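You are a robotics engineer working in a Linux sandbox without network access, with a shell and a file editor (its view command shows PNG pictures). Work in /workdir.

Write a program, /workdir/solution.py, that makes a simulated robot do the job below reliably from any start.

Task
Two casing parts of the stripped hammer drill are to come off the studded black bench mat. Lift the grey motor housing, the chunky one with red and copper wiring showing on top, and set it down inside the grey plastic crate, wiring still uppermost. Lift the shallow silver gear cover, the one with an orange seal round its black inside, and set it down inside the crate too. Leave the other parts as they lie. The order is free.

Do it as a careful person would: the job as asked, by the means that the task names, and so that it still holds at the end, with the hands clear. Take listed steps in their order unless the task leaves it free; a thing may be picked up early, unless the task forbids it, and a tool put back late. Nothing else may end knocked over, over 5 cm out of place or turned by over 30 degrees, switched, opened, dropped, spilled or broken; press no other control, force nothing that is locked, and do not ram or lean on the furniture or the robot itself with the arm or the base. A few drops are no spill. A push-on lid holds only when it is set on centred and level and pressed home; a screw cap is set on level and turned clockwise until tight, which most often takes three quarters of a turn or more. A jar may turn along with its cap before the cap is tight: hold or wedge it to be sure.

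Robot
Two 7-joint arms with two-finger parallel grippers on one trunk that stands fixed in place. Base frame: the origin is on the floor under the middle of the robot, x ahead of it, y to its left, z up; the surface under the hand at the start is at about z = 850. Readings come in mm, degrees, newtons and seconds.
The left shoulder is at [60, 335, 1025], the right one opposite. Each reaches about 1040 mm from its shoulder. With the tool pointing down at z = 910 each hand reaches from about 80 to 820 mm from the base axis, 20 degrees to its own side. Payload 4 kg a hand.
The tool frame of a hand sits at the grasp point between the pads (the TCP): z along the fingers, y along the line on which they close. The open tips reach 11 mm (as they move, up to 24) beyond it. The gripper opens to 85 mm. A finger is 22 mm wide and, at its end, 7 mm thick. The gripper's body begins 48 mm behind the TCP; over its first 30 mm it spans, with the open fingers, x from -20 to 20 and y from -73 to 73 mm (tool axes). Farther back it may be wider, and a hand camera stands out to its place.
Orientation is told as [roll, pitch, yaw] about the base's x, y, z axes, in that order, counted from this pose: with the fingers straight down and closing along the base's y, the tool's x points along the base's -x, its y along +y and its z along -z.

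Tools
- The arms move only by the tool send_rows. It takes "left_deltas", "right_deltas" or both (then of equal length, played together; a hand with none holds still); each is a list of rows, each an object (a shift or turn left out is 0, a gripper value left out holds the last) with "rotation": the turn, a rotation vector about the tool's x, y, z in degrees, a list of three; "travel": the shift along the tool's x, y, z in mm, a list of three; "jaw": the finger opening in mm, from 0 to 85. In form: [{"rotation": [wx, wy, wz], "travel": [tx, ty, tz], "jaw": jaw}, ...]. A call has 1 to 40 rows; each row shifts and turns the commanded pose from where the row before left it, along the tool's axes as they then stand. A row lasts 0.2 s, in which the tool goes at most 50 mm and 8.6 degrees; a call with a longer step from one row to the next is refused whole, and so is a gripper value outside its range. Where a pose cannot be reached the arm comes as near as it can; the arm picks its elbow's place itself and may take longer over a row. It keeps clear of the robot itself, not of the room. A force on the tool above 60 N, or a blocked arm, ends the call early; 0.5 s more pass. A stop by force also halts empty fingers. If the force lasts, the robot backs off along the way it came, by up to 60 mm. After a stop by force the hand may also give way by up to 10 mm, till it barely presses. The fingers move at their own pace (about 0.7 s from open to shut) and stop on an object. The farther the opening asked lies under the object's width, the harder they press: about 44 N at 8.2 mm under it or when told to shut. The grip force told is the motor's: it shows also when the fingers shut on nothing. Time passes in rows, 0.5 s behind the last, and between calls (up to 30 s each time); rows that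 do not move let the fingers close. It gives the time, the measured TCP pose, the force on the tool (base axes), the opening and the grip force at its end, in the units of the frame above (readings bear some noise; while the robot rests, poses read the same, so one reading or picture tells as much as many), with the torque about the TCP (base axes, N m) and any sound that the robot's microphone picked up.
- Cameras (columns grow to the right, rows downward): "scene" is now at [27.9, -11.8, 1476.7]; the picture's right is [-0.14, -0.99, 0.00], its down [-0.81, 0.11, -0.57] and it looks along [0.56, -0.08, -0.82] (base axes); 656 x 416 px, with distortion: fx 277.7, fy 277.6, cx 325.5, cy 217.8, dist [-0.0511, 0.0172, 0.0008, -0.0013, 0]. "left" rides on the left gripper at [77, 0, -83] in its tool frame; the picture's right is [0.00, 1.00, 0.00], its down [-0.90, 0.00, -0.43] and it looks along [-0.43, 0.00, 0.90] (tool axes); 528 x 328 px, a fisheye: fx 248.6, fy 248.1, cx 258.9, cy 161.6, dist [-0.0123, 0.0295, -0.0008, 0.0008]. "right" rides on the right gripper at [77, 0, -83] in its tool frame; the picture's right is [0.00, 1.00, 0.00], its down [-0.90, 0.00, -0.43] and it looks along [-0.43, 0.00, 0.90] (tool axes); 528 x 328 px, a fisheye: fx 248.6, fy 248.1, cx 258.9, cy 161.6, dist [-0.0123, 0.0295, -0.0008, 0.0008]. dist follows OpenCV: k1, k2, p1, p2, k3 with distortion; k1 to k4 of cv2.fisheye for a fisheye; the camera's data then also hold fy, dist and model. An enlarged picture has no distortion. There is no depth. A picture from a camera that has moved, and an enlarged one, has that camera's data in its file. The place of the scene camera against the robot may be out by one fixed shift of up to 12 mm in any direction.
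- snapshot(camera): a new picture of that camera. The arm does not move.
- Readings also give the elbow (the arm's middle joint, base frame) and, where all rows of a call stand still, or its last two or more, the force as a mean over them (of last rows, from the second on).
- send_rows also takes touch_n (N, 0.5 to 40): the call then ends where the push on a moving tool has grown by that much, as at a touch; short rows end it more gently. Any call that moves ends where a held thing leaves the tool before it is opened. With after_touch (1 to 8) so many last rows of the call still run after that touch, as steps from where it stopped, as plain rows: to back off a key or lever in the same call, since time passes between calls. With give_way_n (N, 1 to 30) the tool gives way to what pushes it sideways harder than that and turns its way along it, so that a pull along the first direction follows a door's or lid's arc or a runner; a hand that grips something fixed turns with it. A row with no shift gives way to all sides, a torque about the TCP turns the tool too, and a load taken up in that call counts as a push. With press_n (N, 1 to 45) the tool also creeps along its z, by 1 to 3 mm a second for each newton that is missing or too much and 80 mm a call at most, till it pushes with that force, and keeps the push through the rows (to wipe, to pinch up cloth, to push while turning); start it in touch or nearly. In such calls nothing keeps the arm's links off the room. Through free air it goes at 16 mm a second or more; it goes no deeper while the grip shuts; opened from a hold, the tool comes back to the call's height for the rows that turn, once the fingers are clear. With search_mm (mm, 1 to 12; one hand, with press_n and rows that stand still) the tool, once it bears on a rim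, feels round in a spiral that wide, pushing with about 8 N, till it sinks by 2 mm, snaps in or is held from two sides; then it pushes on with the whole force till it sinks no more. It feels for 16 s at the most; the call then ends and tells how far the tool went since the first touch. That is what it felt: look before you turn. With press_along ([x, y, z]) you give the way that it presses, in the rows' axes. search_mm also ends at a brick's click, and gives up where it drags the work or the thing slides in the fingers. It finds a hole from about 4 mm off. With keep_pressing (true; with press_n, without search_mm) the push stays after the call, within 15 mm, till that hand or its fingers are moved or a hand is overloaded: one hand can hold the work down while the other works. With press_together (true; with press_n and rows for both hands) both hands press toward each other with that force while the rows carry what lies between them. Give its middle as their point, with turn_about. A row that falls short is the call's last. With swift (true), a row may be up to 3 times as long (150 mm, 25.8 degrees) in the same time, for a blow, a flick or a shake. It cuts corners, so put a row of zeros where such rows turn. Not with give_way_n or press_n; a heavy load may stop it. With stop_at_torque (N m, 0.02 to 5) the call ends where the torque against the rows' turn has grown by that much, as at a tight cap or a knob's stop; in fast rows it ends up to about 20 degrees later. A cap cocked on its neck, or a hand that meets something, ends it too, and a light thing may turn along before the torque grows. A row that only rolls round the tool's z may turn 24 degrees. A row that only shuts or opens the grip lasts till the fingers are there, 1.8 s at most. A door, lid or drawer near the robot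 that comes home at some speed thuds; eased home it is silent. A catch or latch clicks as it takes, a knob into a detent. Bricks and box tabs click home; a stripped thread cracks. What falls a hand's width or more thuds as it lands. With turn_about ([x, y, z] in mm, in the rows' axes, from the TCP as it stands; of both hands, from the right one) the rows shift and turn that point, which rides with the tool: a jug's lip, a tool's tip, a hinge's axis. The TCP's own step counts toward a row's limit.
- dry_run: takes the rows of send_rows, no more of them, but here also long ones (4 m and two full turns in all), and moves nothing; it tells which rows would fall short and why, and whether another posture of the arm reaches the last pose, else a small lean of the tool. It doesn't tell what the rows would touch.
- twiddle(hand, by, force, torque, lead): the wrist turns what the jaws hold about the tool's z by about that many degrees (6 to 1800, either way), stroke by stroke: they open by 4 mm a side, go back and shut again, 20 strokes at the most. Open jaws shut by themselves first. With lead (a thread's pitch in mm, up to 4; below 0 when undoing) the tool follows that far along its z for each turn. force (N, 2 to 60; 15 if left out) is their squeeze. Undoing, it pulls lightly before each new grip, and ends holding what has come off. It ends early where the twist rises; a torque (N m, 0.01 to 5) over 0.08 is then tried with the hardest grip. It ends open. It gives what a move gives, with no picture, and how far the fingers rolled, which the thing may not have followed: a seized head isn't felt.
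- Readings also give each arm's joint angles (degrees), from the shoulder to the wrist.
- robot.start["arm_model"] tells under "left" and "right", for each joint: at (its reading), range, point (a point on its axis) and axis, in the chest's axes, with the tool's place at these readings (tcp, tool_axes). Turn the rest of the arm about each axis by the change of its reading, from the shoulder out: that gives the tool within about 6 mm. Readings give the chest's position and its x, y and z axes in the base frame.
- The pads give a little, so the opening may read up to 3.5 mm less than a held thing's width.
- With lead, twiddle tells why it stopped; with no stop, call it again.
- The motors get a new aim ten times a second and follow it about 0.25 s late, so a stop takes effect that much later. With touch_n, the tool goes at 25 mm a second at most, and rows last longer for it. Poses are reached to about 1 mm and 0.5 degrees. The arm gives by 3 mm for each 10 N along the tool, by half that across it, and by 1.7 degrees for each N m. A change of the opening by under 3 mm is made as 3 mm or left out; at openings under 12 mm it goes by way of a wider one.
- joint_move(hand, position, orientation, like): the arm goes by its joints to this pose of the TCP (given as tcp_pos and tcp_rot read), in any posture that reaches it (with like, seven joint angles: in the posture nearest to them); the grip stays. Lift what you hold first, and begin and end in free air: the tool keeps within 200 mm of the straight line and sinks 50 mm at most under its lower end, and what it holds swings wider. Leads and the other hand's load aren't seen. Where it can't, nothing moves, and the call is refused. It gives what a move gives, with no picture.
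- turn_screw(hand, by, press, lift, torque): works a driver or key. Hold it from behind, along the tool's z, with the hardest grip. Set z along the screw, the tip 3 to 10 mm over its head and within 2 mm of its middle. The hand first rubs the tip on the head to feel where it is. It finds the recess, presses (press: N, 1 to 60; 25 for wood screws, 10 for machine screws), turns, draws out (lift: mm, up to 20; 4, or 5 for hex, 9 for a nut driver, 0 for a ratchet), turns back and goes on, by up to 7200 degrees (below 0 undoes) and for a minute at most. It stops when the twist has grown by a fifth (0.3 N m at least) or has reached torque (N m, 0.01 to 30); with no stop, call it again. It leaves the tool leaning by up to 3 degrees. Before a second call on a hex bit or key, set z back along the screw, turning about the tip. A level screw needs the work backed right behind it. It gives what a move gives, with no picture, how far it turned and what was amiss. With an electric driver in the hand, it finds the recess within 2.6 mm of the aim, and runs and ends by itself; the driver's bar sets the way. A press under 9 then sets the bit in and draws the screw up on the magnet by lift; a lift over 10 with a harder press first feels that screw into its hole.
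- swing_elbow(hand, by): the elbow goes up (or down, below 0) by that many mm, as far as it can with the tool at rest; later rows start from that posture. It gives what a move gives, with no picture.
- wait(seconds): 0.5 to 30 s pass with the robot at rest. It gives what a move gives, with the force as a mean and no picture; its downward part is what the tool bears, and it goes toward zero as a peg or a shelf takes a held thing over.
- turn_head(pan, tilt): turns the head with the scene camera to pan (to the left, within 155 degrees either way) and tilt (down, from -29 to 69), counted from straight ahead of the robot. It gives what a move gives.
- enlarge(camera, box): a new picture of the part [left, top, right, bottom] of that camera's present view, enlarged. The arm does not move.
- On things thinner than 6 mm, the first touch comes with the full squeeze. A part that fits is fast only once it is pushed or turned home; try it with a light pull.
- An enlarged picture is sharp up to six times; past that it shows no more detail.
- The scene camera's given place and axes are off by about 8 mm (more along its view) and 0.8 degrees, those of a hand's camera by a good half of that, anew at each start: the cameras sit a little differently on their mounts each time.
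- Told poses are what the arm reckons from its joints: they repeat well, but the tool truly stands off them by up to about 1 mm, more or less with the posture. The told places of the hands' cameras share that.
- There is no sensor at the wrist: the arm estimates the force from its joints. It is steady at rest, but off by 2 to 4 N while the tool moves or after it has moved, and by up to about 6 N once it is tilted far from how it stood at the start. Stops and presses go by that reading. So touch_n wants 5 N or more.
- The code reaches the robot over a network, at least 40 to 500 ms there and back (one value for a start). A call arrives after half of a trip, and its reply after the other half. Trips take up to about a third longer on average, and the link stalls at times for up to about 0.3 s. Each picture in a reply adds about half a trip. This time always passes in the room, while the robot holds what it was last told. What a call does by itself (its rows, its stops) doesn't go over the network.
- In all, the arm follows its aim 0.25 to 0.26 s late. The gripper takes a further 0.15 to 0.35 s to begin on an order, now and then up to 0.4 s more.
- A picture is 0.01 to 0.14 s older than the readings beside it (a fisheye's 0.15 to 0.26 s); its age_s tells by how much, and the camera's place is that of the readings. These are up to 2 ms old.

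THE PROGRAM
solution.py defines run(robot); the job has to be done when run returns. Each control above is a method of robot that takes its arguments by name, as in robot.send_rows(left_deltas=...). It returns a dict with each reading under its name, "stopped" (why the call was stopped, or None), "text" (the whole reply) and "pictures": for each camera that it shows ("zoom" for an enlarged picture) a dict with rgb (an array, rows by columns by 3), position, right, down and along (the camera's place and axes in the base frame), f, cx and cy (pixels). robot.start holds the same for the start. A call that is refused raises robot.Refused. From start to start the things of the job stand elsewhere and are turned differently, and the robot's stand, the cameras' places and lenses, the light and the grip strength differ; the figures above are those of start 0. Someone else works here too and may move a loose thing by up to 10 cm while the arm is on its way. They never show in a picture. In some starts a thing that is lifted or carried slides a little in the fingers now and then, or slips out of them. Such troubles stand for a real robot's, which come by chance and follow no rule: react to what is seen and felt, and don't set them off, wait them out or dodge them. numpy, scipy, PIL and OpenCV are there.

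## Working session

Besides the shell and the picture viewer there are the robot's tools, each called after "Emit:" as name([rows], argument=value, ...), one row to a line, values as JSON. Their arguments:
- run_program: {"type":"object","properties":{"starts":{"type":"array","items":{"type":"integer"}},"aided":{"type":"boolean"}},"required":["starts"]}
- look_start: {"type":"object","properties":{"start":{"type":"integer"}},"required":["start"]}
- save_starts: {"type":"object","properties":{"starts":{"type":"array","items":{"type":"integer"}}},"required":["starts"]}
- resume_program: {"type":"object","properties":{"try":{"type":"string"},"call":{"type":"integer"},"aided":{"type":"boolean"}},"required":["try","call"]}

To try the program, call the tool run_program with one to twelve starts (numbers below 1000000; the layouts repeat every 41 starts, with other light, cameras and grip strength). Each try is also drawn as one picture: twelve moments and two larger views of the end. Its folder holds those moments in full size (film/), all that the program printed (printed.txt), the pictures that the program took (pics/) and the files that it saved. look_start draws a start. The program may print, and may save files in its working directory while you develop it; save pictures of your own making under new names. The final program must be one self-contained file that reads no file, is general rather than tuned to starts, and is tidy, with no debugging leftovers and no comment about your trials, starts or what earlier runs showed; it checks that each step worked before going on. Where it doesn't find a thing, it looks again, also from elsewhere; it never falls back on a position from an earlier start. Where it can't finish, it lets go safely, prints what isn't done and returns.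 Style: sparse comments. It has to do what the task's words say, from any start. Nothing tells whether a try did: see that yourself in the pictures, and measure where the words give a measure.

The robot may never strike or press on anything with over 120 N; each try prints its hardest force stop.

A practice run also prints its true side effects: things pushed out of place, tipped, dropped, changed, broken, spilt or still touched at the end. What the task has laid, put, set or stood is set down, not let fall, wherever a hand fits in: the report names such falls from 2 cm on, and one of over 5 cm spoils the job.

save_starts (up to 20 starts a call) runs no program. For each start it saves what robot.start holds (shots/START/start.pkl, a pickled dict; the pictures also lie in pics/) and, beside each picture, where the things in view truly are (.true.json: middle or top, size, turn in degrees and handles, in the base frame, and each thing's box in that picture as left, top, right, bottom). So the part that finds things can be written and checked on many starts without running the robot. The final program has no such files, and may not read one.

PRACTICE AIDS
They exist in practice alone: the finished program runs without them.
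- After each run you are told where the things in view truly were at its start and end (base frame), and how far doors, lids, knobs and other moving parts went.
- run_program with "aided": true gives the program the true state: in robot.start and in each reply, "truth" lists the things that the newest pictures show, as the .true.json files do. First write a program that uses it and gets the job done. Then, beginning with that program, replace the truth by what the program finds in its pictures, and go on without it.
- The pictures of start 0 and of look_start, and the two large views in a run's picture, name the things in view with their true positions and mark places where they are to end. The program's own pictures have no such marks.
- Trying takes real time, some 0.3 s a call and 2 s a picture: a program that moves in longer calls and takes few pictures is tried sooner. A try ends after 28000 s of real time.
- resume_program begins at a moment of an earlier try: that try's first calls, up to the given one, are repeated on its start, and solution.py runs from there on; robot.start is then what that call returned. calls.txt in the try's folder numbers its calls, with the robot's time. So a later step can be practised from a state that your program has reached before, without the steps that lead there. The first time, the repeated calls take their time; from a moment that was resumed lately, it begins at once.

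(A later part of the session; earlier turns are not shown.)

```bash
cd /workdir && cat src/c_see.py
```

```text
# ---------------------------------------------------------------- what the things look like

MAT, DARK, GREY, LIGHT = (62, 60, 58), (36, 34, 34), (118, 112, 110), (182, 178, 168)
RED, ORANGE, BRASS, BRONZE = (195, 115, 105), (205, 92, 76), (185, 140, 75), (122, 110, 80)


class Model:
    """A thing's top view, painted with colour and height; pitch is mm per cell."""

    def __init__(self, half, pitch, least_match, strokes):
        self.pitch, self.least_match, fine = pitch, least_match, 4
        self.middle = round(half / pitch)
        size = 2 * self.middle + 1
        colour = np.zeros((size * fine, size * fine, 3), np.uint8)
        height = np.zeros(colour.shape[:2], np.uint8)
        for paint, z, width, *points in strokes:
            cells = np.int32(16 * ((np.array(points) / pitch + self.middle + 0.5) * fine - 0.5))
            for canvas, value in ((colour, paint), (height, z)):
                if width:
                    cv2.polylines(canvas, [np.vstack([cells, cells[-1:]])], False, value,
                                  round(width / pitch * fine), shift=4)
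                else:
                    cv2.fillPoly(canvas, [cells], value, shift=4)
        self.colour = cv2.resize(np.float32(colour), (size, size), interpolation=cv2.INTER_AREA)
        cells = height.reshape(size, fine, size, fine)
        self.height, self.painted = np.float32(cells.max((1, 3))), cells.min((1, 3)) > 0
        y, x = (np.mgrid[:size, :size] - self.middle) * pitch
        self.points = np.dstack([x, y, self.height])

    def visible(self, eye):
        """The cells that the thing itself does not hide from an eye given in its own frame."""
        seen, ray = self.painted.copy(), eye - self.points
        for rise in np.linspace(0, np.ptp(self.height[self.painted]), 25)[1:]:
            cell = np.float32((self.points + ray * rise / ray[..., 2:])[..., :2] / self.pitch + self.middle)
            seen &= cv2.remap(self.height, cell, None, cv2.INTER_NEAREST) < self.height + rise + 2 * self.pitch
        return seen


def closed(*points):
    return (*points, points[0])


def box(x, y, half_x, half_y):
    return [(x + i * half_x, y + j * half_y) for i, j in ((-1, -1), (1, -1), (1, 1), (-1, 1))]


def discs(centre, z, *rings):
    return [(paint, z, 2 * radius, centre) for paint, radius in rings]


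CRATE_OUTER, CRATE_INNER = np.array([200.0, 150.0]), np.array([181.0, 131.0])
CRATE_HEIGHT, CRATE_FLOOR = 170, 12
CRATE_MODEL = Model(270, 3.0, 0.5, [
    (MAT, CRATE_HEIGHT, 0, *box(0, 0, 215, 165)), (LIGHT, CRATE_HEIGHT, 0, *box(0, 0, 200, 150)),
    (GREY, CRATE_HEIGHT, 0, *box(0, 0, 190, 140)), (GREY, CRATE_FLOOR, 0, *box(0, 0, *CRATE_INNER)),
    *((DARK, CRATE_FLOOR, 0, *box(42.4 * (i - 3.5), 48 * (j - 2), 12, 12.5)) for i in range(8) for j in range(5))])

COVER_RIM = closed((-60, 35), (-52, 37.6), (-40, 47.8), (-5, 48), (7, 53), (49, 54.2), (69.4, 30), (60, -36),
                   (33, -54.8), (0, -54.6), (-35, -50.5), (-55, -42), (-63, -20), (-60, 0))
COVER_SEAL = closed((-5.4, 40), (36, 36.6), (45.6, 32.6), (53.2, 23.4), (54.4, 8), (52, -13), (45.6, -33.2),
                    (27, -42.6), (-13.6, -43), (-20.6, -40.4), (-28, -29.8), (-37.6, -27.4), (-42, -20),
                    (-41, -9), (-34, 5.6), (-13, 36.8))
COVER_MODEL = Model(84, 1.0, 0.5, [
    (MAT, 26, 0, *COVER_RIM), (MAT, 26, 20, *COVER_RIM), ((140, 133, 121), 18, 0, *COVER_RIM),
    (LIGHT, 26, 2.5, *COVER_RIM), (DARK, 18, 0, *COVER_SEAL), (LIGHT, 26, 6, *COVER_SEAL),
    *(d for at in ((-21.6, 38.4), (50.4, 45), (-33.4, -33.8)) for d in discs(at, 26, (LIGHT, 5.5), (MAT, 2.8))),
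    (ORANGE, 26, 2.3, *COVER_SEAL)])

HOUSING_RIM = ((7, 51), (-19, 59.4), (-45, 48.6), (-60, 25), (-62, 1), (-49, -26), (-32, -44), (-6, -48), (10, -38))
HOUSING_MODEL = Model(76, 1.0, 0.43, [
    (MAT, 59, 10, *HOUSING_RIM), (DARK, 59, 0, *HOUSING_RIM, (58, -42), (50, -8), (58, 20), (30, 36)),
    (LIGHT, 59, 2.5, *HOUSING_RIM), (LIGHT, 59, 8, (18, -34), (51, -35)), (DARK, 59, 2.5, (19, -33), (36, -35)),
    (DARK, 59, 4, (47, -34.5)), (LIGHT, 67, 2, (29, -2), (40, -30)),
    (RED, 67, 6.5, (-44, 39.4), (-51, 27), (-54.4, 12), (-53.6, -2), (-48, -18), (-28, -17)),
    (RED, 67, 5, (23.5, -13), (6, -31.6), (-9, -38), (-28, -35)), (RED, 67, 5, (6, -29), (-10, -24), (-9, -37)),
    (RED, 67, 4.7, (24.5, 15), (22, 30.8), (10, 43)), (RED, 67, 0, (-30, 51), (-22, 54), (-12, 44), (-27, 44)),
    (GREY, 72, 0, (-47, 18), (-39, 28), (-30, 18), (-30, -3), (-38, -14), (-47, 0)),
    (GREY, 72, 0, (0, 28), (10, 34), (19, 24), (21, 8), (27, -10), (12, -5), (12, -21), (3, -25), (-4, -12)),
    (BRASS, 72, 8, (-16.5, -15), (-19.2, -35)), (BRASS, 72, 7, (-5, 48), (-6.6, 39)),
    *discs((41.5, 8.3), 72, (LIGHT, 14.3), (MAT, 12.3), (LIGHT, 7), (DARK, 5)),
    *(d for at in ((-35, -28.5), (10, 43)) for d in discs(at, 72, (BRONZE, 6), (RED, 2))),
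    *(d for at in ((-47.4, -18), (6, -31.6), (22, 30.8)) for d in discs(at, 72, (RED, 5.8), (LIGHT, 3.6), (GREY, 1.6))),
    *(d for at in ((-41.2, -0.8), (-32, 39.6), (9.5, 26)) for d in discs(at, 82, (LIGHT, 4.5), (DARK, 2))),
    *discs((12.7, 7), 87, (LIGHT, 8), (DARK, 5.8)),
    *discs((-14, 9), 87, (LIGHT, 16.5), (BRONZE, 13.3), ((82, 70, 50), 10.5), (BRONZE, 6.3), (DARK, 3.4))])


# ---------------------------------------------------------------- seeing

class View:
    """A picture with its camera's pose; for a hand camera also the hand that shows in it."""

    def __init__(self, picture, offset=(0, 0, 0), tool=None, opening=None):
        self.picture, self.tool, self.opening = picture, tool, opening
        self.rgb = np.float32(picture["rgb"])
        axes = np.column_stack([picture[k] for k in ("right", "down", "along")])
        self.eye = Pose(picture["position"] + axes @ offset, axes)

    def project(self, points):
        lens = self.picture
        x, y, z = np.moveaxis(self.eye.local(points), -1, 0)
        k = lens.get("dist")
        if lens.get("model") == "fisheye":
            r = np.hypot(x, y) + 1e-9
            angle = np.arctan2(r, z)
            gain = angle * np.polyval([*k[::-1], 1], np.minimum(angle, 1.3) ** 2) / r
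            u, v = x * gain, y * gain
        else:
            u, v = x / np.maximum(z, 1), y / np.maximum(z, 1)
            if k is not None:
                r2 = np.minimum(u * u + v * v, 3)
                gain = np.polyval([k[4], k[1], k[0], 1], r2)
                u, v = (u * gain + 2 * k[2] * u * v + k[3] * (r2 + 2 * u * u),
                        v * gain + 2 * k[3] * u * v + k[2] * (r2 + 2 * v * v))
        return np.float32(np.stack([lens["f"] * u + lens["cx"], lens.get("fy", lens["f"]) * v + lens["cy"]], -1))

    def sample(self, points):
        return cv2.remap(self.rgb, self.project(points), None, cv2.INTER_LINEAR, borderMode=cv2.BORDER_REPLICATE)

    def shows(self, points):
        """Which points lie in the picture and are not behind the fingers."""
        pixels = self.project(points)
        seen = ((pixels > 2) & (pixels < np.array(self.rgb.shape[1::-1]) - 3)).all(-1)
        if self.tool is not None:
            seen &= unit(self.eye.local(points))[..., 2] > 0.53
            eye = self.tool.local(self.eye.pos)
            ray = self.tool.local(points) - eye
            for x in (11, -11):
                part = (x - eye[0]) / np.minimum(ray[..., 0], -1e-6)
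                y, z = abs(eye[1] + part * ray[..., 1]), eye[2] + part * ray[..., 2]
                behind_tip = tip_reach(self.opening) + 3 - z
                seen &= ~((part < 1) & (behind_tip > 0) & (y > self.opening / 2 - 3)
                          & (y < self.opening / 2 + 12 + 0.5 * behind_tip))
        return seen


def contrast(rgb, mask, blur):
    """Local brightness and redness contrast, which light and colour cast hardly change."""
    def smooth(sigma):
        both = cv2.GaussianBlur(np.dstack([plain * weight, weight]), (0, 0), sigma)
        return both[..., :2] / (both[..., 2:] + 1e-4)

    level = rgb.mean(-1) + 25
    plain = np.dstack([np.log(level), 3 * (rgb[..., 0] - rgb[..., 1]) / level])
    weight = np.float32(mask)[..., None]
    return np.tanh(4 * (smooth(blur) - smooth(3 * blur + 2))) * weight


RESTING, LEVEL, HELD = [0, 1, 5], [0, 1, 2, 5], [0, 1, 2, 3, 4, 5]


def refine(model, view, pose, free):
    """Match (up to 1) and pose of the model's best fit; free lists the axes that may change."""
    pivot = model.height[model.painted].mean() * UP
    axes = np.diag([model.pitch] * 3 + [np.degrees(2 / model.middle)] * 3)[free]

    def moved(by):
        return pose.then(turn_about(pivot, by[3:]).shifted(by[:3]))

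    def misfit(at):
        return unit(contrast(view.sample(at.carry(model.points)), mask, blur)[mask].ravel() + 1e-9) - wanted

    pixel = np.linalg.norm(view.eye.pos - pose.pos) / view.picture["f"] / model.pitch
    for blur in np.hypot((3, 1.5, 0.7), 0.5 * pixel):
        mask = model.visible(pose.local(view.eye.pos)) & view.shows(pose.carry(model.points))
        if mask.sum() < 0.15 * model.painted.sum():
            return 0.0, pose
        wanted = unit(contrast(model.colour, mask, blur)[mask].ravel())
        error, probes = misfit(pose), 0.3 * blur * axes
        for _ in range(8):
            slopes = np.column_stack([misfit(moved(p)) - misfit(moved(-p)) for p in probes]) / 2
            step = -np.linalg.lstsq(slopes, error, rcond=None)[0]
            tries = [(misfit(moved(k * step @ probes)), k) for k in (1, 2.5)] + [(error, 0)]
            error, k = min(tries, key=lambda t: t[0] @ t[0])
            pose = moved(k * step @ probes)
            if k * abs(step).max() < 0.1:
                break
    return float(1 - error @ error / 2 - max(0.35 - mask.sum() / model.painted.sum(), 0)), pose


def search(model, view, centre, half):
    """The likeliest poses of a thing that rests at the height of centre, within half of it."""
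    pitch, blur = 2 * model.pitch, 1.2
    cells, pad = round(half / pitch), model.middle // 2
    y, x = np.mgrid[-cells - pad:cells + pad + 1, -cells - pad:cells + pad + 1] * pitch
    wanted = contrast(model.colour, model.painted, 2 * blur)
    layers = []
    for z in np.unique(model.height[model.painted]):
        points = np.dstack([x, y, np.full_like(x, z)]) + centre
        mask = model.painted & (model.height == z)
        layers.append((contrast(view.sample(points), view.shows(points), blur),
                       np.dstack([wanted * mask[..., None], np.float32(mask)])))
    yaws, scores = np.arange(0.0, 360, 8), []
    for yaw in yaws:
        back = 2 * rot_z(-yaw)[:2, :2]
        warp = np.column_stack([back, model.middle - back @ [pad, pad]])
        product, energy, total = 0, 0, 0
        for seen, layer in layers:
            layer = cv2.warpAffine(layer, warp, (2 * pad + 1,) * 2, flags=cv2.INTER_LINEAR | cv2.WARP_INVERSE_MAP)
            product += cv2.matchTemplate(seen, layer[..., :2].copy(), cv2.TM_CCORR)
            energy += cv2.matchTemplate((seen ** 2).sum(-1), layer[..., 2].copy(), cv2.TM_CCORR)
            total += (layer[..., :2] ** 2).sum()
        scores.append(product / np.sqrt(total * (energy + 0.05 * total)))
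    scores, found = np.array(scores), []
    for _ in range(6):
        k, row, column = np.unravel_index(scores.argmax(), scores.shape)
        found.append(Pose(centre + [(column - cells) * pitch, (row - cells) * pitch, 0], rot_z(yaws[k])))
        scores[abs(wrap(yaws - yaws[k])) < 30, max(row - 4, 0):row + 5, max(column - 4, 0):column + 5] = -1
    return found


def recognise(model, view, centre, half, expected=None):
    """The pose of a thing that stands upright near centre, or None."""
    def best(guesses):
        fits = [refine(model, view, guess, LEVEL) for guess in guesses]
        return max([fit for fit in fits if abs(fit[1].pos[2] - centre[2]) < 35],
                   key=lambda fit: fit[0], default=(0, None))

    match, pose = best([] if expected is None else [expected])
    if match < model.least_match + 0.1:
        match, pose = best(search(model, view, centre, half) + ([] if pose is None else [pose]))
    return pose if match >= model.least_match else None


def surface(views):
    """Points (x, y, height over the mat) on which these pictures, taken side by side, agree."""
    def texture(view, points):
        level = np.log(view.sample(points).mean(-1) + 15)
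        level = cv2.GaussianBlur(level, (0, 0), 0.7) - cv2.GaussianBlur(level, (0, 0), 3)
        return level / np.sqrt(cv2.GaussianBlur(level ** 2, (0, 0), 3) + 0.012 ** 2)

    def misfit(depth):
        errors = [np.minimum((texture(view, eye + rays * depth) - wanted) ** 2, 2) for view in views[1:]]
        return cv2.GaussianBlur(np.mean(errors, 0), (0, 0), 2.5)

    eye = views[0].eye.pos
    y, x = np.mgrid[-1.3:1.3:1 / 180, -1.0:1.4:1 / 180]
    rays = np.dstack([x, y, np.full_like(x, -1)])
    wanted, depths = texture(views[0], eye + rays), eye[2] - MAT_Z - np.arange(-30, 200, 6.0)
    misfits = np.array([misfit(depth) for depth in depths])
    best, least = misfits.argmin(0), misfits.min(0)
    rival = np.where(abs(depths[:, None, None] - depths[best]) > 25, misfits, 9).min(0)
    points = eye + rays * depths[best][..., None]
    seen = views[0].shows(points) & views[-1].shows(points)
    sure = ndimage.binary_erosion(seen & (least < 0.5) & (least < 0.7 * rival) & (best > 0), np.ones((3, 3)))
    x, y, z = points[sure].T
    plane, height = np.column_stack([x, y, np.ones_like(x)]), z - MAT_Z
    for above in (16, 5, 5):
        mat = (height < above) & (height > -18)
        height = z - plane @ np.linalg.lstsq(plane[mat], z[mat], rcond=None)[0]
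    # Screws and the like are too low to measure, but light against the mat.
    light = contrast(views[0].sample(points), seen, 2.5)[sure][:, 0] > 0.5
    return np.column_stack([x, y, np.maximum(height, 15 * light)])[height > -12]


class Relief:
    """How high things stand on the mat, cell by cell."""

    CELL = 8.0
    PLACES = np.moveaxis(np.mgrid[100:1100:CELL, -700:650:CELL, MAT_Z:MAT_Z + 1][..., 0], 0, -1)

    def __init__(self, heights):
        self.heights = heights

    @classmethod
    def measured(cls, points, left_out):
        """The relief of these points without the outlined things; what was not seen counts as high."""
        heights = np.full(cls.PLACES.shape[:2], np.nan)
        cells = np.ravel_multi_index(cls.cells(points), heights.shape)
        filled = np.flatnonzero(np.bincount(cells) > 1)
        heights.flat[filled] = ndimage.median(points[:, 2], cells, filled)
        for outline in left_out:
            heights[cls.within(outline, 20)] = 0
        distance, nearest = ndimage.distance_transform_edt(np.isnan(heights), return_indices=True)
        heights = np.where(distance < 5, heights[tuple(nearest)], CLUTTER_HEIGHT).clip(0, CLUTTER_HEIGHT)
        return cls(ndimage.median_filter(heights, 3))

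    @classmethod
    def cells(cls, points):
        index = np.rint((points - cls.PLACES[0, 0]) / cls.CELL).astype(int)
        return tuple(index[..., k].clip(0, cls.PLACES.shape[k] - 1) for k in (0, 1))

    @classmethod
    def within(cls, outline, margin):
        return gaps(cls.PLACES[..., None, :], outline) < margin

    def including(self, outline):
        return Relief(np.maximum(self.heights, self.within(outline, 4) * (outline[:, 2].max() - MAT_Z)))

    def highest(self, points, radius):
        size = 2 * round(radius / self.CELL) + 1
        return cv2.dilate(self.heights, cv2.getStructuringElement(cv2.MORPH_ELLIPSE, (size, size)))[self.cells(points)]

    def bare_radius(self, points):
        return self.CELL * ndimage.distance_transform_edt(self.heights < 12)[self.cells(points)]
```

```bash
cd /workdir && cat src/d_plan.py; cat src/f_dbg.py
```

```text
# ---------------------------------------------------------------- the parts and their grips

Grip = namedtuple("Grip", "middle along skew lead width opening floor cost")
Part = namedtuple("Part", "name model hull grips weight hang swing sag")


def cover_grips(tilt):
    """On the seal's slanting wall. Jaws set askew only turn the cover, to bring that wall in line."""
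    lead = 0.29 * tilt - 13
    for back in (0, 180):
        yield Grip((-29.5, 14.2), 56 + back, 0, lead, 5.5, 22, 17, 0)
        for skew in (-35, -20, 20, 35):
            yield Grip((-30.5, 12.7), 56 + back, skew, lead, 5.5, 27, 17, 10 + 0.2 * abs(skew))
        yield Grip((60, 0), 85 + back, 35, lead, 15, 46, 17, 45)
        yield Grip((22, 45), -2 + back, -35, lead, 18, 48, 17, 45)


def housing_grips(tilt):
    """Across the bearing boss and the tube beside it, passing the screw post behind the left finger."""
    yield Grip((-4.8, 8.6), 84 - 0.35 * max(tilt - 30, 0), 0, min(0.23 * tilt - 7, 0.5), 52.5, 60, 71, 0)


def prism(height, *outline):
    return np.array([(x, y, z) for x, y in outline for z in (0, height)], float)


# hang: how a lifted part tips in the fingers; swing: how far that brings its foot ahead; sag: the most it may sink.
COVER = Part("gear cover", COVER_MODEL, prism(
    28, (-72, -25), (-56, -43), (-35, -53), (0, -57), (33, -56), (61, -36), (70, 30), (49, 55), (7, 54),
    (-41, 49), (-61, 36)),
    cover_grips, weight=2.5, hang=turn_about((-29.5, 14.2, 22), (4.5, 6.6, 0)), swing=0, sag=7.5)
HOUSING = Part("motor housing", HOUSING_MODEL, prism(
    70, (-73, 11), (-58, -42), (-50, -51), (30, -72), (52, -58), (72, -15), (71, 42), (55, 64), (35, 73),
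    (-20, 60), (-46, 50), (-66, 26)),
    housing_grips, weight=10.5, hang=turn_about((-4.8, 8.6, 78), (12, 0, 0)), swing=16, sag=4.5)


def grip_pose(grip, tilt, opening, height):
    """Tool pose in the part's frame, with the fingers' lowest corners at this height."""
    azimuth = grip.along + grip.skew
    axes = leaning(azimuth, tilt)
    corner = np.array([*grip.middle, height]) + grip.lead * rot_z(azimuth)[:, 0]
    return Pose(corner - axes @ finger_corner(opening), axes)


# ---------------------------------------------------------------- planning

CLUTTER_Z, RIM_Z = MAT_Z + CLUTTER_HEIGHT, MAT_Z + CRATE_HEIGHT
Pick = namedtuple("Pick", "arm grip tilt swivel pull score")
Spot = namedtuple("Spot", "rest margin risk")
NO_SPOT = Spot(None, 0, np.inf)


def crate_gap(crate, points):
    """How far outside the crate these points lie, seen from above."""
    return np.linalg.norm(np.maximum(abs(crate.local(points)[..., :2]) - CRATE_OUTER, 0), axis=-1)


def depth_in_crate(crate, points):
    return (CRATE_INNER - abs(crate.local(points)[..., :2])).min(-1)


def wall_distance(crate, points):
    beside = np.maximum(crate_gap(crate, points), depth_in_crate(crate, points))
    return np.hypot(beside, np.maximum(points[..., 2] - RIM_Z, 0))


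def hand_clearance(tool, opening, crate):
    spheres = hand_spheres(opening)
    return (wall_distance(crate, tool.carry(spheres[:, :3])) - spheres[:, 3]).min(-1)


def hand_headroom(tool, opening, relief):
    spheres = hand_spheres(opening)
    centres = tool.carry(spheres[:, :3])
    return (centres[..., 2] - spheres[:, 3] - MAT_Z - relief.highest(centres, 16)).min(-1)


def backed_off(tool, distance):
    return tool.shifted(-distance * tool.axes[..., 2])


def drawn_back(tool, distance):
    return tool.shifted(-distance * unit(tool.axes[..., 2] * [1, 1, 0]))


def within_reach(arm, tool, spare):
    """The tool pose, drawn toward the shoulder as far as the arm's length demands."""
    inward = unit((arm.shoulder - tool.pos + arm.hand * tool.axes[:, 2]) * [1, 1, 0])
    steps = np.arange(0.0, 400, 2)[:, None] * inward
    return tool.shifted(steps[np.argmax(arm.spare_reach(tool.shifted(steps)) >= spare)])


def askew(arm, tool):
    """How far the tool is turned from facing away from the shoulder."""
    return wrap(bearing(tool.axes[..., 0] + tool.axes[..., 2]) - bearing(tool.pos - arm.shoulder))


def plan_pick(arm, part, pose, crate, relief, misses):
    """The best way for this arm to take the part, or None; misses are tool poses that came to nothing.

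    The part is pulled back by as much as its foot swings out, and further if it is too far off to lift."""
    grips, tilts = zip(*[(grip, tilt) for tilt in np.arange(10.0, 56, 2) for grip in part.grips(tilt)])
    local = [grip_pose(g, t, g.width, g.floor) for g, t in zip(grips, tilts)]
    tool = pose.then(Pose(*map(np.array, zip(*local))))
    doubt = np.clip(-hand_headroom(tool, grips[0].opening, relief), 0, 30)
    doubt += sum(18 * np.maximum(1 - apart(tool, miss, 100) / 50, 0) for miss in misses)
    for pull in part.swing + np.arange(0, 100, 20):
        run = [tool, backed_off(tool.shifted(30 * UP), 70), drawn_back(tool.shifted(30 * UP), pull)]
        swivel, margin = arm.best_posture(run, crate, np.array([0, 0, part.weight]))
        margin = np.minimum.reduce([margin] + [hand_clearance(t, 60, crate) for t in run])
        picks = [Pick(arm, g, t, s, pull, min(m, 24) - 0.8 * max(t - 22, 0) - 0.2 * t - 0.1 * abs(s) - g.cost - d)
                 for g, t, s, m, d in zip(grips, tilts, swivel, margin, doubt + pull) if m > 2]
        if picks:
            return max(picks, key=lambda pick: pick.score)
    return None


def rests_at(places, z):
    """Upright poses from rows of x, y and yaw."""
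    return Pose(np.column_stack([places[:, :2], np.full(len(places), z)]), rot_z(places[:, 2]))


def lattice(*axes):
    return np.stack(np.meshgrid(*axes, indexing="ij"), -1).reshape(-1, len(axes)).astype(float)


def crate_room(crate, outlines, taken):
    """Room round these outlines in the crate, beside what is taken or else leaving room for the other part."""
    room = depth_in_crate(crate, outlines).min(-1)
    if taken is not None:
        return np.minimum(room, gaps(outlines, taken))
    radius, margin = 80, 28
    corners = box(0, 0, *(CRATE_INNER - radius - margin))
    left_free = np.max([gaps(outlines, crate.carry(radius * COMPASS + [x, y, 0])) for x, y in corners], 0)
    return np.minimum(room, left_free)


class Ways:
    """The safest ways for a held part: low, short, and over as little as can be, should it fall."""

    STEP, CORNER, SHAPE = np.array([25.0, 25.0, 15.0]), np.array([150.0, -625.0, 0.0]), (38, 47, 24)

    def __init__(self, arm, hold, tool, crate, relief):
        self.arm, self.hold, self.crate, self.relief = arm, hold, crate, relief
        here = tool.then(hold.level)
        self.nodes = lattice(*map(range, self.SHAPE)) * self.STEP + self.CORNER
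        start = self.node(here)
        self.nodes += [*here.pos[:2], here.yaw] - self.nodes[start]
        rests = rests_at(self.nodes, MAT_Z)
        tools = rests.then(hold.level.inverse()).shifted(self.lifts(rests)[:, None] * UP)
        near = (arm.spare_reach(tools) > -50) & (abs(askew(arm, tools)) < 135)
        margin = np.full(len(near), -200.0)
        margin[near] = arm.best_posture([tools.pick(near)], crate, hold.part.weight, (0, -30, 30, -55, 55))[1]
        outlines = rests.carry(hold.part.hull)
        off_rim = np.maximum(crate_gap(crate, outlines).min(-1), depth_in_crate(crate, outlines).min(-1))
        toll = 0.12 + np.maximum(6 - margin, 0) / 3 + np.interp(off_rim, [0, 25], [1.5, 0])
        toll += np.mean([np.interp(relief.highest(rests.pos, r), [11, 15, 45], [0, 0.2, 1]) for r in (45, 65, 85)], 0)
        moves = np.int32(lattice(*[(-1, 0, 1)] * 3))
        index = np.arange(len(toll)).reshape(self.SHAPE)
        ends = np.stack([np.roll(index, move, (0, 1, 2)).ravel() for move in moves], 1)
        risks = toll[ends] * np.linalg.norm(moves * self.STEP, axis=1)
        graph = sparse.csr_matrix((risks.ravel(), ends.ravel(), np.arange(0, ends.size + 1, len(moves))))
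        self.risks, self.previous = dijkstra(graph, indices=start, return_predecessors=True)

    def node(self, rest):
        place = np.stack([rest.pos[..., 0], rest.pos[..., 1], rest.yaw], -1)
        index = np.rint((place - self.nodes[0]) / self.STEP).astype(int)
        return np.ravel_multi_index(index.T, self.SHAPE, ("clip", "clip", "wrap"))

    def risk(self, rests):
        return self.risks[self.node(rests)]

    def best_spot(self, rests, room, dislike):
        """The best of these resting poses, given the room round each and what else speaks against it."""
        def worth(margin):
            return np.interp(margin, [0, 12, 30], [-40, 12, 30]) - against[keep]

        tools, risk = rests.then(self.hold.level.inverse()), self.risk(rests)
        turn = abs(askew(self.arm, tools))
        against = 0.2 * (risk + dislike) + 0.03 * turn
        keep = np.flatnonzero((room > 4) & (turn < 125) & (self.arm.spare_reach(tools) > 3) & (risk < 2000))
        if not len(keep):
            return NO_SPOT
        room = np.minimum(room[keep], hand_clearance(tools.pick(keep), self.hold.grip.opening, self.crate))
        order = np.argsort(-worth(room))[:2500]
        keep, tool = keep[order], tools.pick(keep[order])
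        ease = self.arm.best_posture([tool, tool.shifted(50 * UP)], self.crate, self.hold.part.weight)[1]
        margin = np.minimum(room[order], ease)
        best = np.argmax(np.where(margin > 4, worth(margin), -np.inf))
        return Spot(rests.pick(keep[best]), margin[best], risk[keep[best]]) if margin[best] > 4 else NO_SPOT

    def lifts(self, rests):
        """How far over these resting poses part and hand pass clear of the crate and of what lies about."""
        tools = rests.then(self.hold.level.inverse())
        spheres = np.vstack([hand_spheres(self.hold.grip.opening), np.pad(self.hold.load, ((0, 0), (0, 1)))])
        centres, radii = tools.carry(spheres[:, :3]), spheres[:, 3]
        lowest = centres[..., 2] - radii
        over_crate = np.where(crate_gap(self.crate, centres) < radii + 25, RIM_Z + 28 - lowest, 0).max(-1)
        return np.maximum(over_crate, MAT_Z + 38 + self.relief.highest(rests.pos, 95) - lowest.min(-1))

    def route(self, rest):
        """Resting poses under the way from the start to this one."""
        chain = [self.node(rest)]
        while self.previous[chain[-1]] >= 0:
            chain.append(self.previous[chain[-1]])
        path = np.vstack([self.nodes[chain[-1]], self.nodes[chain[-2:0:-1]], [*rest.pos[:2], rest.yaw]])
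        path[:, 2] = np.unwrap(path[:, 2], period=360)
        for _ in range(2):
            path[1:-1] = (path[:-2] + 2 * path[1:-1] + path[2:]) / 4
        return rests_at(path, MAT_Z)

    def tools(self, route):
        """Tool poses along a route, rising in good time."""
        steps = np.arange(len(route.pos))
        lifts = (self.lifts(route) - self.STEP[0] * abs(steps[:, None] - steps)).max(1)
        tools = route.then(self.hold.level.inverse()).shifted(lifts[:, None] * UP)
        return [within_reach(self.arm, tools.pick(i), 6) for i in steps]


def plan_travel(arm, joints, goal, swivel, crate, opening):
    """Joint postures that lead the empty hand to the goal, over the clutter and past the crate, or None."""
    start = arm.forward(joints)[2]
    ends = [t.pos - arm.shoulder for t in (start, goal)]
    turn = [bearing(e) for e in ends]
    radius = [np.hypot(*e[:2]) for e in ends]
    skew = [askew(arm, t) for t in (start, goal)]
    tilt = [180 - t.tilt for t in (start, goal)]
    options = []
    for legs, rise in ((1, 0), (2, 0), (2, 40), (3, 0), (3, 40), (3, 80), (4, 0), (4, 60), (4, 110), (5, 170)):
        stops = [joints]
        for t in np.arange(1, legs) / legs:
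            a, r, s, k, z = (v[0] + t * (v[1] - v[0]) for v in (turn, radius, skew, tilt, [e[2] for e in ends]))
            tool = within_reach(arm, Pose(arm.shoulder + rot_z(a) @ [r, 0, z + rise], leaning(a + s, k)), 15)
            stops.append(arm.inverse(tool, arm.best_posture([tool], crate)[0]))
        stops.append(arm.inverse(goal, swivel))
        path = np.concatenate([np.linspace(a, b, 12) for a, b in zip(stops, stops[1:])])
        tools = arm.forward(path)[2]
        room = np.minimum.reduce([tools.carry(finger_corner(opening)[None])[:, 0, 2] - CLUTTER_Z + 15,
                                  hand_clearance(tools, opening, crate), arm.ease(tools, path, crate, 0) + 10])
        options.append((room.min() - min(20, room[0] - 3, room[-1] - 3), stops[1:]))
        if options[-1][0] >= 0:
            break
    shortfall, stops = max(options, key=lambda option: option[0])
    return stops if shortfall > -14 else None


import pickle as _pk
TRUTH={};PICS=[];LOG=open('log.txt','w');_N=('motor housing','gear cover','finished-work crate')
def _r(v,k=1): return np.round(np.asarray(v,float),k).tolist()
def _log(*a): print(*a,file=LOG,flush=True)
def _tp(n):
    t=TRUTH.get(n)
    return t and Pose(np.array([*t['centre'][:2],t['foot_top_z'][0]],float),rot_z(float(t['yaw'])))
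_call=Rig.call
def _c(rig,control,**a):
    try: r=_call(rig,control,**a)
    except Trouble as e: _log('REFUSED',control,a.get('position'),a.get('like'),e);raise
    for t in r.get('truth') or []: TRUTH[t['name']]=t
    h=a.get('hand') or ('left' if 'left_deltas' in a else 'right' if 'right_deltas' in a else None);n=rig.now
    snd=[l for l in r['text'].split('\n') if 'sound' in l or 'heard' in l]
    if h: _log(n['time_s'],control,h,n[h+'_tcp_pos'],n[h+'_tcp_rot'],'F',n[h+'_force'],'w',n[h+'_grip_width'],n[h+'_grip_force'],'q',np.round(n[h+'_joint angles']).astype(int).tolist(),(r['stopped'] or '')[:90],snd or '')
    for c,p in (r.get('pictures') or {}).items():
        if control=='snapshot':
            _log(n['time_s'],'pic',len(PICS),c,[(k[:5],TRUTH[k]['centre'],TRUTH[k]['yaw'],TRUTH[k]['tilt']) for k in _N if k in TRUTH])
            PICS.append((c,c,p,{k:v for k,v in n.items() if k not in('pictures','truth','text','arm_model')},{k:TRUTH.get(k) for k in _N},dict(rig.camera_offsets)))
    return r
Rig.call=_c
_refine=refine;_FITS=[]
def refine(model,view,pose,free):
    m,p=_refine(model,view,pose,free);_FITS.append(round(m,2))
    if len(free)==6: _log('   held',round(m,2),_r(p.pos),'tilt',_r(p.tilt))
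    if len(free)==3: _log('   rest',round(m,2),_r(p.pos),_r(p.yaw))
    return m,p
_rec=recognise
def recognise(model,view,centre,half,expected=None):
    _FITS.clear();p=_rec(model,view,centre,half,expected)
    n={id(COVER_MODEL):_N[1],id(HOUSING_MODEL):_N[0],id(CRATE_MODEL):_N[2]}[id(model)];t=_tp(n)
    _log('   saw',n[:5],_FITS,p and (_r(p.pos),_r(p.yaw)),p and t and ('err',_r(p.pos-t.pos),_r(wrap(p.yaw-t.yaw))))
    return p
def _wrap(name,show):
    f=getattr(Job,name)
    def g(self,*a):
        r=f(self,*a);_log('  ',name,show(self,r));return r
    setattr(Job,name,g)
_wrap('choose_pick',lambda j,p:(p.arm.name,p.grip.along,'skew',p.grip.skew,'tilt',float(p.tilt),'sw',float(p.swivel),'pull',int(p.pull),_r(p.score)))
for _n in('spot_in_crate','spot_on_mat','next_spot','nearest_spot'): _wrap(_n,lambda j,s:(s.rest and _r(s.rest.pos,0),s.rest and _r(s.rest.yaw,0),'m',_r(s.margin),'risk',_r(s.risk)))
_wrap('survey',lambda j,r:np.save('bench.npy',j.bench.heights))
_wrap('check_hold',lambda j,r:_r(r));_wrap('crate_has_moved',lambda j,r:r);_wrap('calibrate',lambda j,r:{k:_r(v) for k,v in j.rig.camera_offsets.items()})
_run=run
def run(robot):
    for t in robot.start.get('truth') or []: TRUTH[t['name']]=t
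    try: _run(robot)
    finally: _pk.dump(PICS,open('pics.pkl','wb'))
```

```bash
cd /workdir && sed -n 1,290p src/e_rig.py
```

```text
# ---------------------------------------------------------------- moving

class Rig:
    """The robot's controls, in terms of poses."""

    def __init__(self, robot):
        self.robot = robot
        self.now = dict(robot.start)
        self.arms = {hand: Arm(robot.start, hand) for hand in OUTWARD}
        self.camera_offsets = {}

    def call(self, control, **arguments):
        try:
            reply = getattr(self.robot, control)(**arguments)
        except self.robot.Refused as why:
            raise Trouble(f"{control} was refused: {why}") from None
        self.now.update(reply)
        return reply

    def tool(self, hand):
        axes = Rotation.from_euler("xyz", self.now[f"{hand}_tcp_rot"], degrees=True).as_matrix()
        return Pose(np.array(self.now[f"{hand}_tcp_pos"]), axes @ FINGERS_DOWN)

    def joints(self, hand):
        return np.array(self.now[f"{hand}_joint angles"])

    def opening(self, hand):
        return self.now[f"{hand}_grip_width"]

    def view(self, camera):
        picture = self.call("snapshot", camera=camera)["pictures"][camera]
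        if camera == "scene":
            return View(picture)
        return View(picture, self.camera_offsets.get(camera, (0, 0, 0)), self.tool(camera), self.opening(camera))

    def try_line(self, hand, *goals, step=20.0, **options):
        """Straight moves through the goals; gives the reason of an early stop, or None."""
        rows, at = [], self.tool(hand)
        for goal in goals:
            shift = goal.pos - at.pos
            turn = Rotation.from_matrix(at.axes.T @ goal.axes).as_rotvec(degrees=True)
            count = int(max(np.linalg.norm(shift) / step, np.linalg.norm(turn) / 8)) + 1
            for i in range(count):
                axes = at.axes @ rot_vec(turn * i / count)
                rows.append({"travel": (shift @ axes / count).tolist(), "rotation": (turn / count).tolist()})
            at = goal
        for i in range(0, len(rows), 40):
            stopped = self.call("send_rows", **{f"{hand}_deltas": rows[i:i + 40]}, **options)["stopped"]
            if stopped:
                return stopped
        return None

    def line(self, hand, *goals, step=20.0):
        stopped = self.try_line(hand, *goals, step=step)
        if stopped or apart(self.tool(hand), goals[-1], 100) > 15:
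            raise Trouble(stopped or "the arm fell short")

    def jaws(self, hand, opening):
        self.call("send_rows", **{f"{hand}_deltas": [{"jaw": float(opening)}]})

    def swing(self, hand, joints):
        tool = self.arms[hand].forward(joints)[2]
        angles = Rotation.from_matrix(tool.axes @ FINGERS_DOWN).as_euler("xyz", degrees=True)
        stopped = self.call("joint_move", hand=hand, position=tool.pos.tolist(),
                            orientation=angles.tolist(), like=joints.tolist())["stopped"]
        if stopped:
            raise Trouble(stopped)

    def stance(self, hand, outward, radius, height, tilt):
        """A tool pose given round the shoulder."""
        azimuth = float(outward * OUTWARD[hand])
        return Pose(self.arms[hand].shoulder + rot_z(azimuth) @ [radius, 0, height], leaning(azimuth, tilt))


# ---------------------------------------------------------------- the job

PARKED, READY, NEAR = (62, 480, 190, 15.0), (-15, 450, 200, 15.0), (-40, 350, 200, 22.0)
LOOKOUTS = [(-15, 620, 95, 50.0), (-35, 600, 95, 45.0), NEAR, (0, 560, 120, 45.0)]
PARTS = (COVER, HOUSING)


class Hold:
    """A part taken with the tool at home: as it was gripped (level), and as it hangs now."""

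    def __init__(self, part, pick, home, pose):
        self.part, self.grip, self.pull, self.home = part, pick.grip, pick.pull, home
        self.level = home.inverse().then(pose)
        self.hanging = self.level.then(part.hang)

    @property
    def load(self):
        return np.vstack([pose.carry(self.part.hull) for pose in (self.level, self.hanging)])


class Job:
    def __init__(self, robot):
        self.rig = Rig(robot)
        self.hand = self.hold = self.crate = self.crate_from_head = self.bench = None
        self.last_seen, self.misses = {}, []

    @property
    def arm(self):
        return self.rig.arms[self.hand]

    @property
    def tool(self):
        return self.rig.tool(self.hand)

    def other_outline(self, part):
        other = HOUSING if part is COVER else COVER
        return self.last_seen[other.name].carry(other.hull) if other.name in self.last_seen else None

    def relief(self, part):
        other = self.other_outline(part)
        return self.bench if other is None else self.bench.including(other)

    def in_crate(self, pose):
        return depth_in_crate(self.crate, pose.pos) > 0

    def resting(self, pose):
        return on_mat(pose).shifted(CRATE_FLOOR * self.in_crate(pose) * UP)

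    def note(self, part, pose):
        self.last_seen[part.name] = self.resting(pose)
        return self.last_seen[part.name]

    # ---- getting about

    def use(self, hand):
        """Park the arm in use and bring this one, if any, round to the front."""
        rig = self.rig
        if hand == self.hand:
            return
        if self.hand:
            self.travel(rig.stance(self.hand, *READY))
            rig.swing(self.hand, self.arm.inverse(rig.stance(self.hand, *PARKED)))
        self.hand = hand
        if hand:
            rig.swing(hand, self.arm.inverse(rig.stance(hand, *READY)))

    def travel(self, goal, swivel=None):
        """Bring the empty hand to the goal, by way of the ready stance if there is no direct way."""
        def go(tool, elbow):
            stops = plan_travel(self.arm, rig.joints(self.hand), tool, elbow, self.crate, rig.opening(self.hand))
            for joints in stops or []:
                rig.swing(self.hand, joints)
            return stops

        rig = self.rig
        if swivel is None:
            swivel = self.arm.best_posture([goal], self.crate)[0]
        if not (go(goal, swivel) or go(rig.stance(self.hand, *READY), 0.0) and go(goal, swivel)):
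            raise Trouble("there is no clear way for the arm")

    def withdraw(self):
        """Raise the empty hand clear of the part, the clutter and the crate's walls."""
        tool = self.tool
        height = np.clip(tool.pos[2] + 30, CLUTTER_Z + 25, CLUTTER_Z + 70)
        if crate_gap(self.crate, tool.pos) < 30:
            height = RIM_Z + 50
        if tool.pos[2] < height:
            self.rig.line(self.hand, within_reach(self.arm, tool.shifted(28 * UP), 2),
                          within_reach(self.arm, tool.shifted(max(height - tool.pos[2], 40) * UP), 20))

    # ---- looking

    def survey(self):
        """Find the crate and the parts, and measure what else lies on the bench."""
        rig = self.rig
        for hand, arm in rig.arms.items():
            rig.line(hand, rig.tool(hand).shifted(max(1200 - rig.tool(hand).pos[2], 1) * UP), step=40)
            rig.swing(hand, arm.inverse(rig.stance(hand, *PARKED)))
        for pan, tilt in ((-8, 52), (-30, 56), (20, 56), (-15, 62)):
            rig.call("turn_head", pan=pan, tilt=tilt)
            self.crate_from_head = recognise(CRATE_MODEL, rig.view("scene"), np.array([500, 0, MAT_Z]), 560)
            if self.crate_from_head is not None:
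                break
        else:
            raise Trouble("the crate was not found")
        self.crate, points = on_mat(self.crate_from_head), []
        for hand, part in (("left", HOUSING), ("right", COVER)):
            self.use(hand)
            points += [self.scan(stance) for stance in (READY, NEAR, LOOKOUTS[0])]
            self.look_for(part, rig.view(hand))
        self.crate = on_mat(recognise(CRATE_MODEL, self.view_crate(), self.crate.pos, 130) or self.crate)
        outlines = [self.last_seen[part.name].carry(part.hull) for part in PARTS if part.name in self.last_seen]
        outlines.append(self.crate.carry(prism(0, *box(0, 0, *CRATE_OUTER))))
        self.bench = Relief.measured(np.vstack(points), outlines)

    def scan(self, stance):
        tool, views = self.rig.stance(self.hand, *stance), []
        sideways = tool.axes[:, 1] * OUTWARD[self.hand] - [0.3, 0, 0]
        self.travel(tool.shifted(75 * sideways))
        for offset in (75, 25, 0):
            self.rig.line(self.hand, tool.shifted(offset * sideways), step=30)
            views.insert(0, self.rig.view(self.hand))
        return surface(views)

    def view_down_on(self, place):
        azimuth = bearing(place - self.arm.shoulder)
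        self.travel(within_reach(self.arm, Pose(place + rot_z(azimuth) @ [20, 0, 370], leaning(azimuth, 20.0)), 30))
        return self.rig.view(self.hand)

    def view_crate(self):
        self.use("left" if self.crate.pos[1] > 0 else "right")
        return self.view_down_on(self.crate.pos)

    def crate_has_moved(self):
        """Look at the crate again, and follow it if it has been moved."""
        view, before = self.rig.view("scene"), self.crate_from_head
        kept, now = refine(CRATE_MODEL, view, before, RESTING)
        if kept < 0.6:
            match, pose = max((refine(CRATE_MODEL, view, guess, RESTING)
                               for guess in search(CRATE_MODEL, view, before.pos, 130)), key=lambda fit: fit[0])
            if match > kept + 0.1:
                kept, now = match, pose
        now = Pose(now.pos, rot_z(before.yaw + wrap(2 * (now.yaw - before.yaw)) / 2))
        if kept < 0.4 or apart(before, now, 200) < 10:
            return False
        change = now.then(before.inverse())
        self.last_seen = {name: change.then(pose) if self.in_crate(pose) else pose
                          for name, pose in self.last_seen.items()}
        self.crate, self.crate_from_head = on_mat(change.then(self.crate)), now
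        return True

    def see(self, part):
        """The part's pose near where it was last seen, by the hand's camera as it stands, or None."""
        expected = self.last_seen[part.name]
        pose = recognise(part.model, self.rig.view(self.hand), expected.pos, 140, expected)
        if pose is not None:
            self.note(part, pose)
        return pose

    def look_for(self, part, view):
        """Whether the part shows anywhere in this view."""
        ahead = view.eye.pos + view.eye.axes[:, 2] * (MAT_Z - view.eye.pos[2]) / view.eye.axes[2, 2]
        pose = recognise(part.model, view, ahead, 330)
        return pose is not None and self.note(part, pose)

    def find(self, part):
        """Where the part stands: look where it was last seen, then in the crate and all over the bench."""
        if part.name in self.last_seen and (
                self.see(part) or self.look_for(part, self.view_down_on(self.last_seen[part.name].pos))):
            return self.last_seen[part.name]
        if self.look_for(part, self.view_crate()):
            return self.last_seen[part.name]
        for hand in sorted(OUTWARD, key=lambda hand: hand != self.hand):
            self.use(hand)
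            for lookout in LOOKOUTS:
                self.travel(self.rig.stance(hand, *lookout))
                if self.look_for(part, self.rig.view(hand)):
                    return self.last_seen[part.name]
        self.last_seen.pop(part.name, None)
        raise Hopeless(f"the {part.name} is nowhere to be seen upright")

    def calibrate(self, part):
        """Find the hand camera's true place from three looks at the part with the wrist rolled."""
        rig, hover = self.rig, self.tool
        rows, sums = [], []
        for roll in (-45.0, 45.0, 0.0):
            rig.try_line(self.hand, Pose(hover.pos, hover.axes @ rot_z(roll)))
            view, expected = rig.view(self.hand), self.last_seen[part.name]
            pose = recognise(part.model, view, expected.pos, 140, expected)
            if pose is not None:
                self.note(part, pose)
                rows.append(np.hstack([-view.eye.axes, np.eye(3)[:, :2]]))
                sums.append(pose.pos - MAT_Z * UP)
        if len(rows) == 3:
            rows, sums = np.vstack(rows), np.concatenate(sums)
            solved = np.linalg.lstsq(rows, sums, rcond=None)[0]
            if abs(rows @ solved - sums).max() < 2:
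                rig.camera_offsets[self.hand] = solved[:3]

    # ---- where to put a part

    def ways(self, arm, hold, tool):
        if apart(tool, hold.home, 0) < 5:
            tool = drawn_back(tool, hold.pull)
        return Ways(arm, hold, tool, self.crate, self.relief(hold.part))

    def room_in_crate(self, part, outlines):
        other = self.other_outline(part)
        shared = other is not None and depth_in_crate(self.crate, other.mean(0)) > 0
        return crate_room(self.crate, outlines, other if shared else None)

    def spot_in_crate(self, ways):
        hold = ways.hold
        rests = self.crate.then(rests_at(lattice(range(-120, 121, 10), range(-70, 71, 10), range(0, 360, 10)),
```

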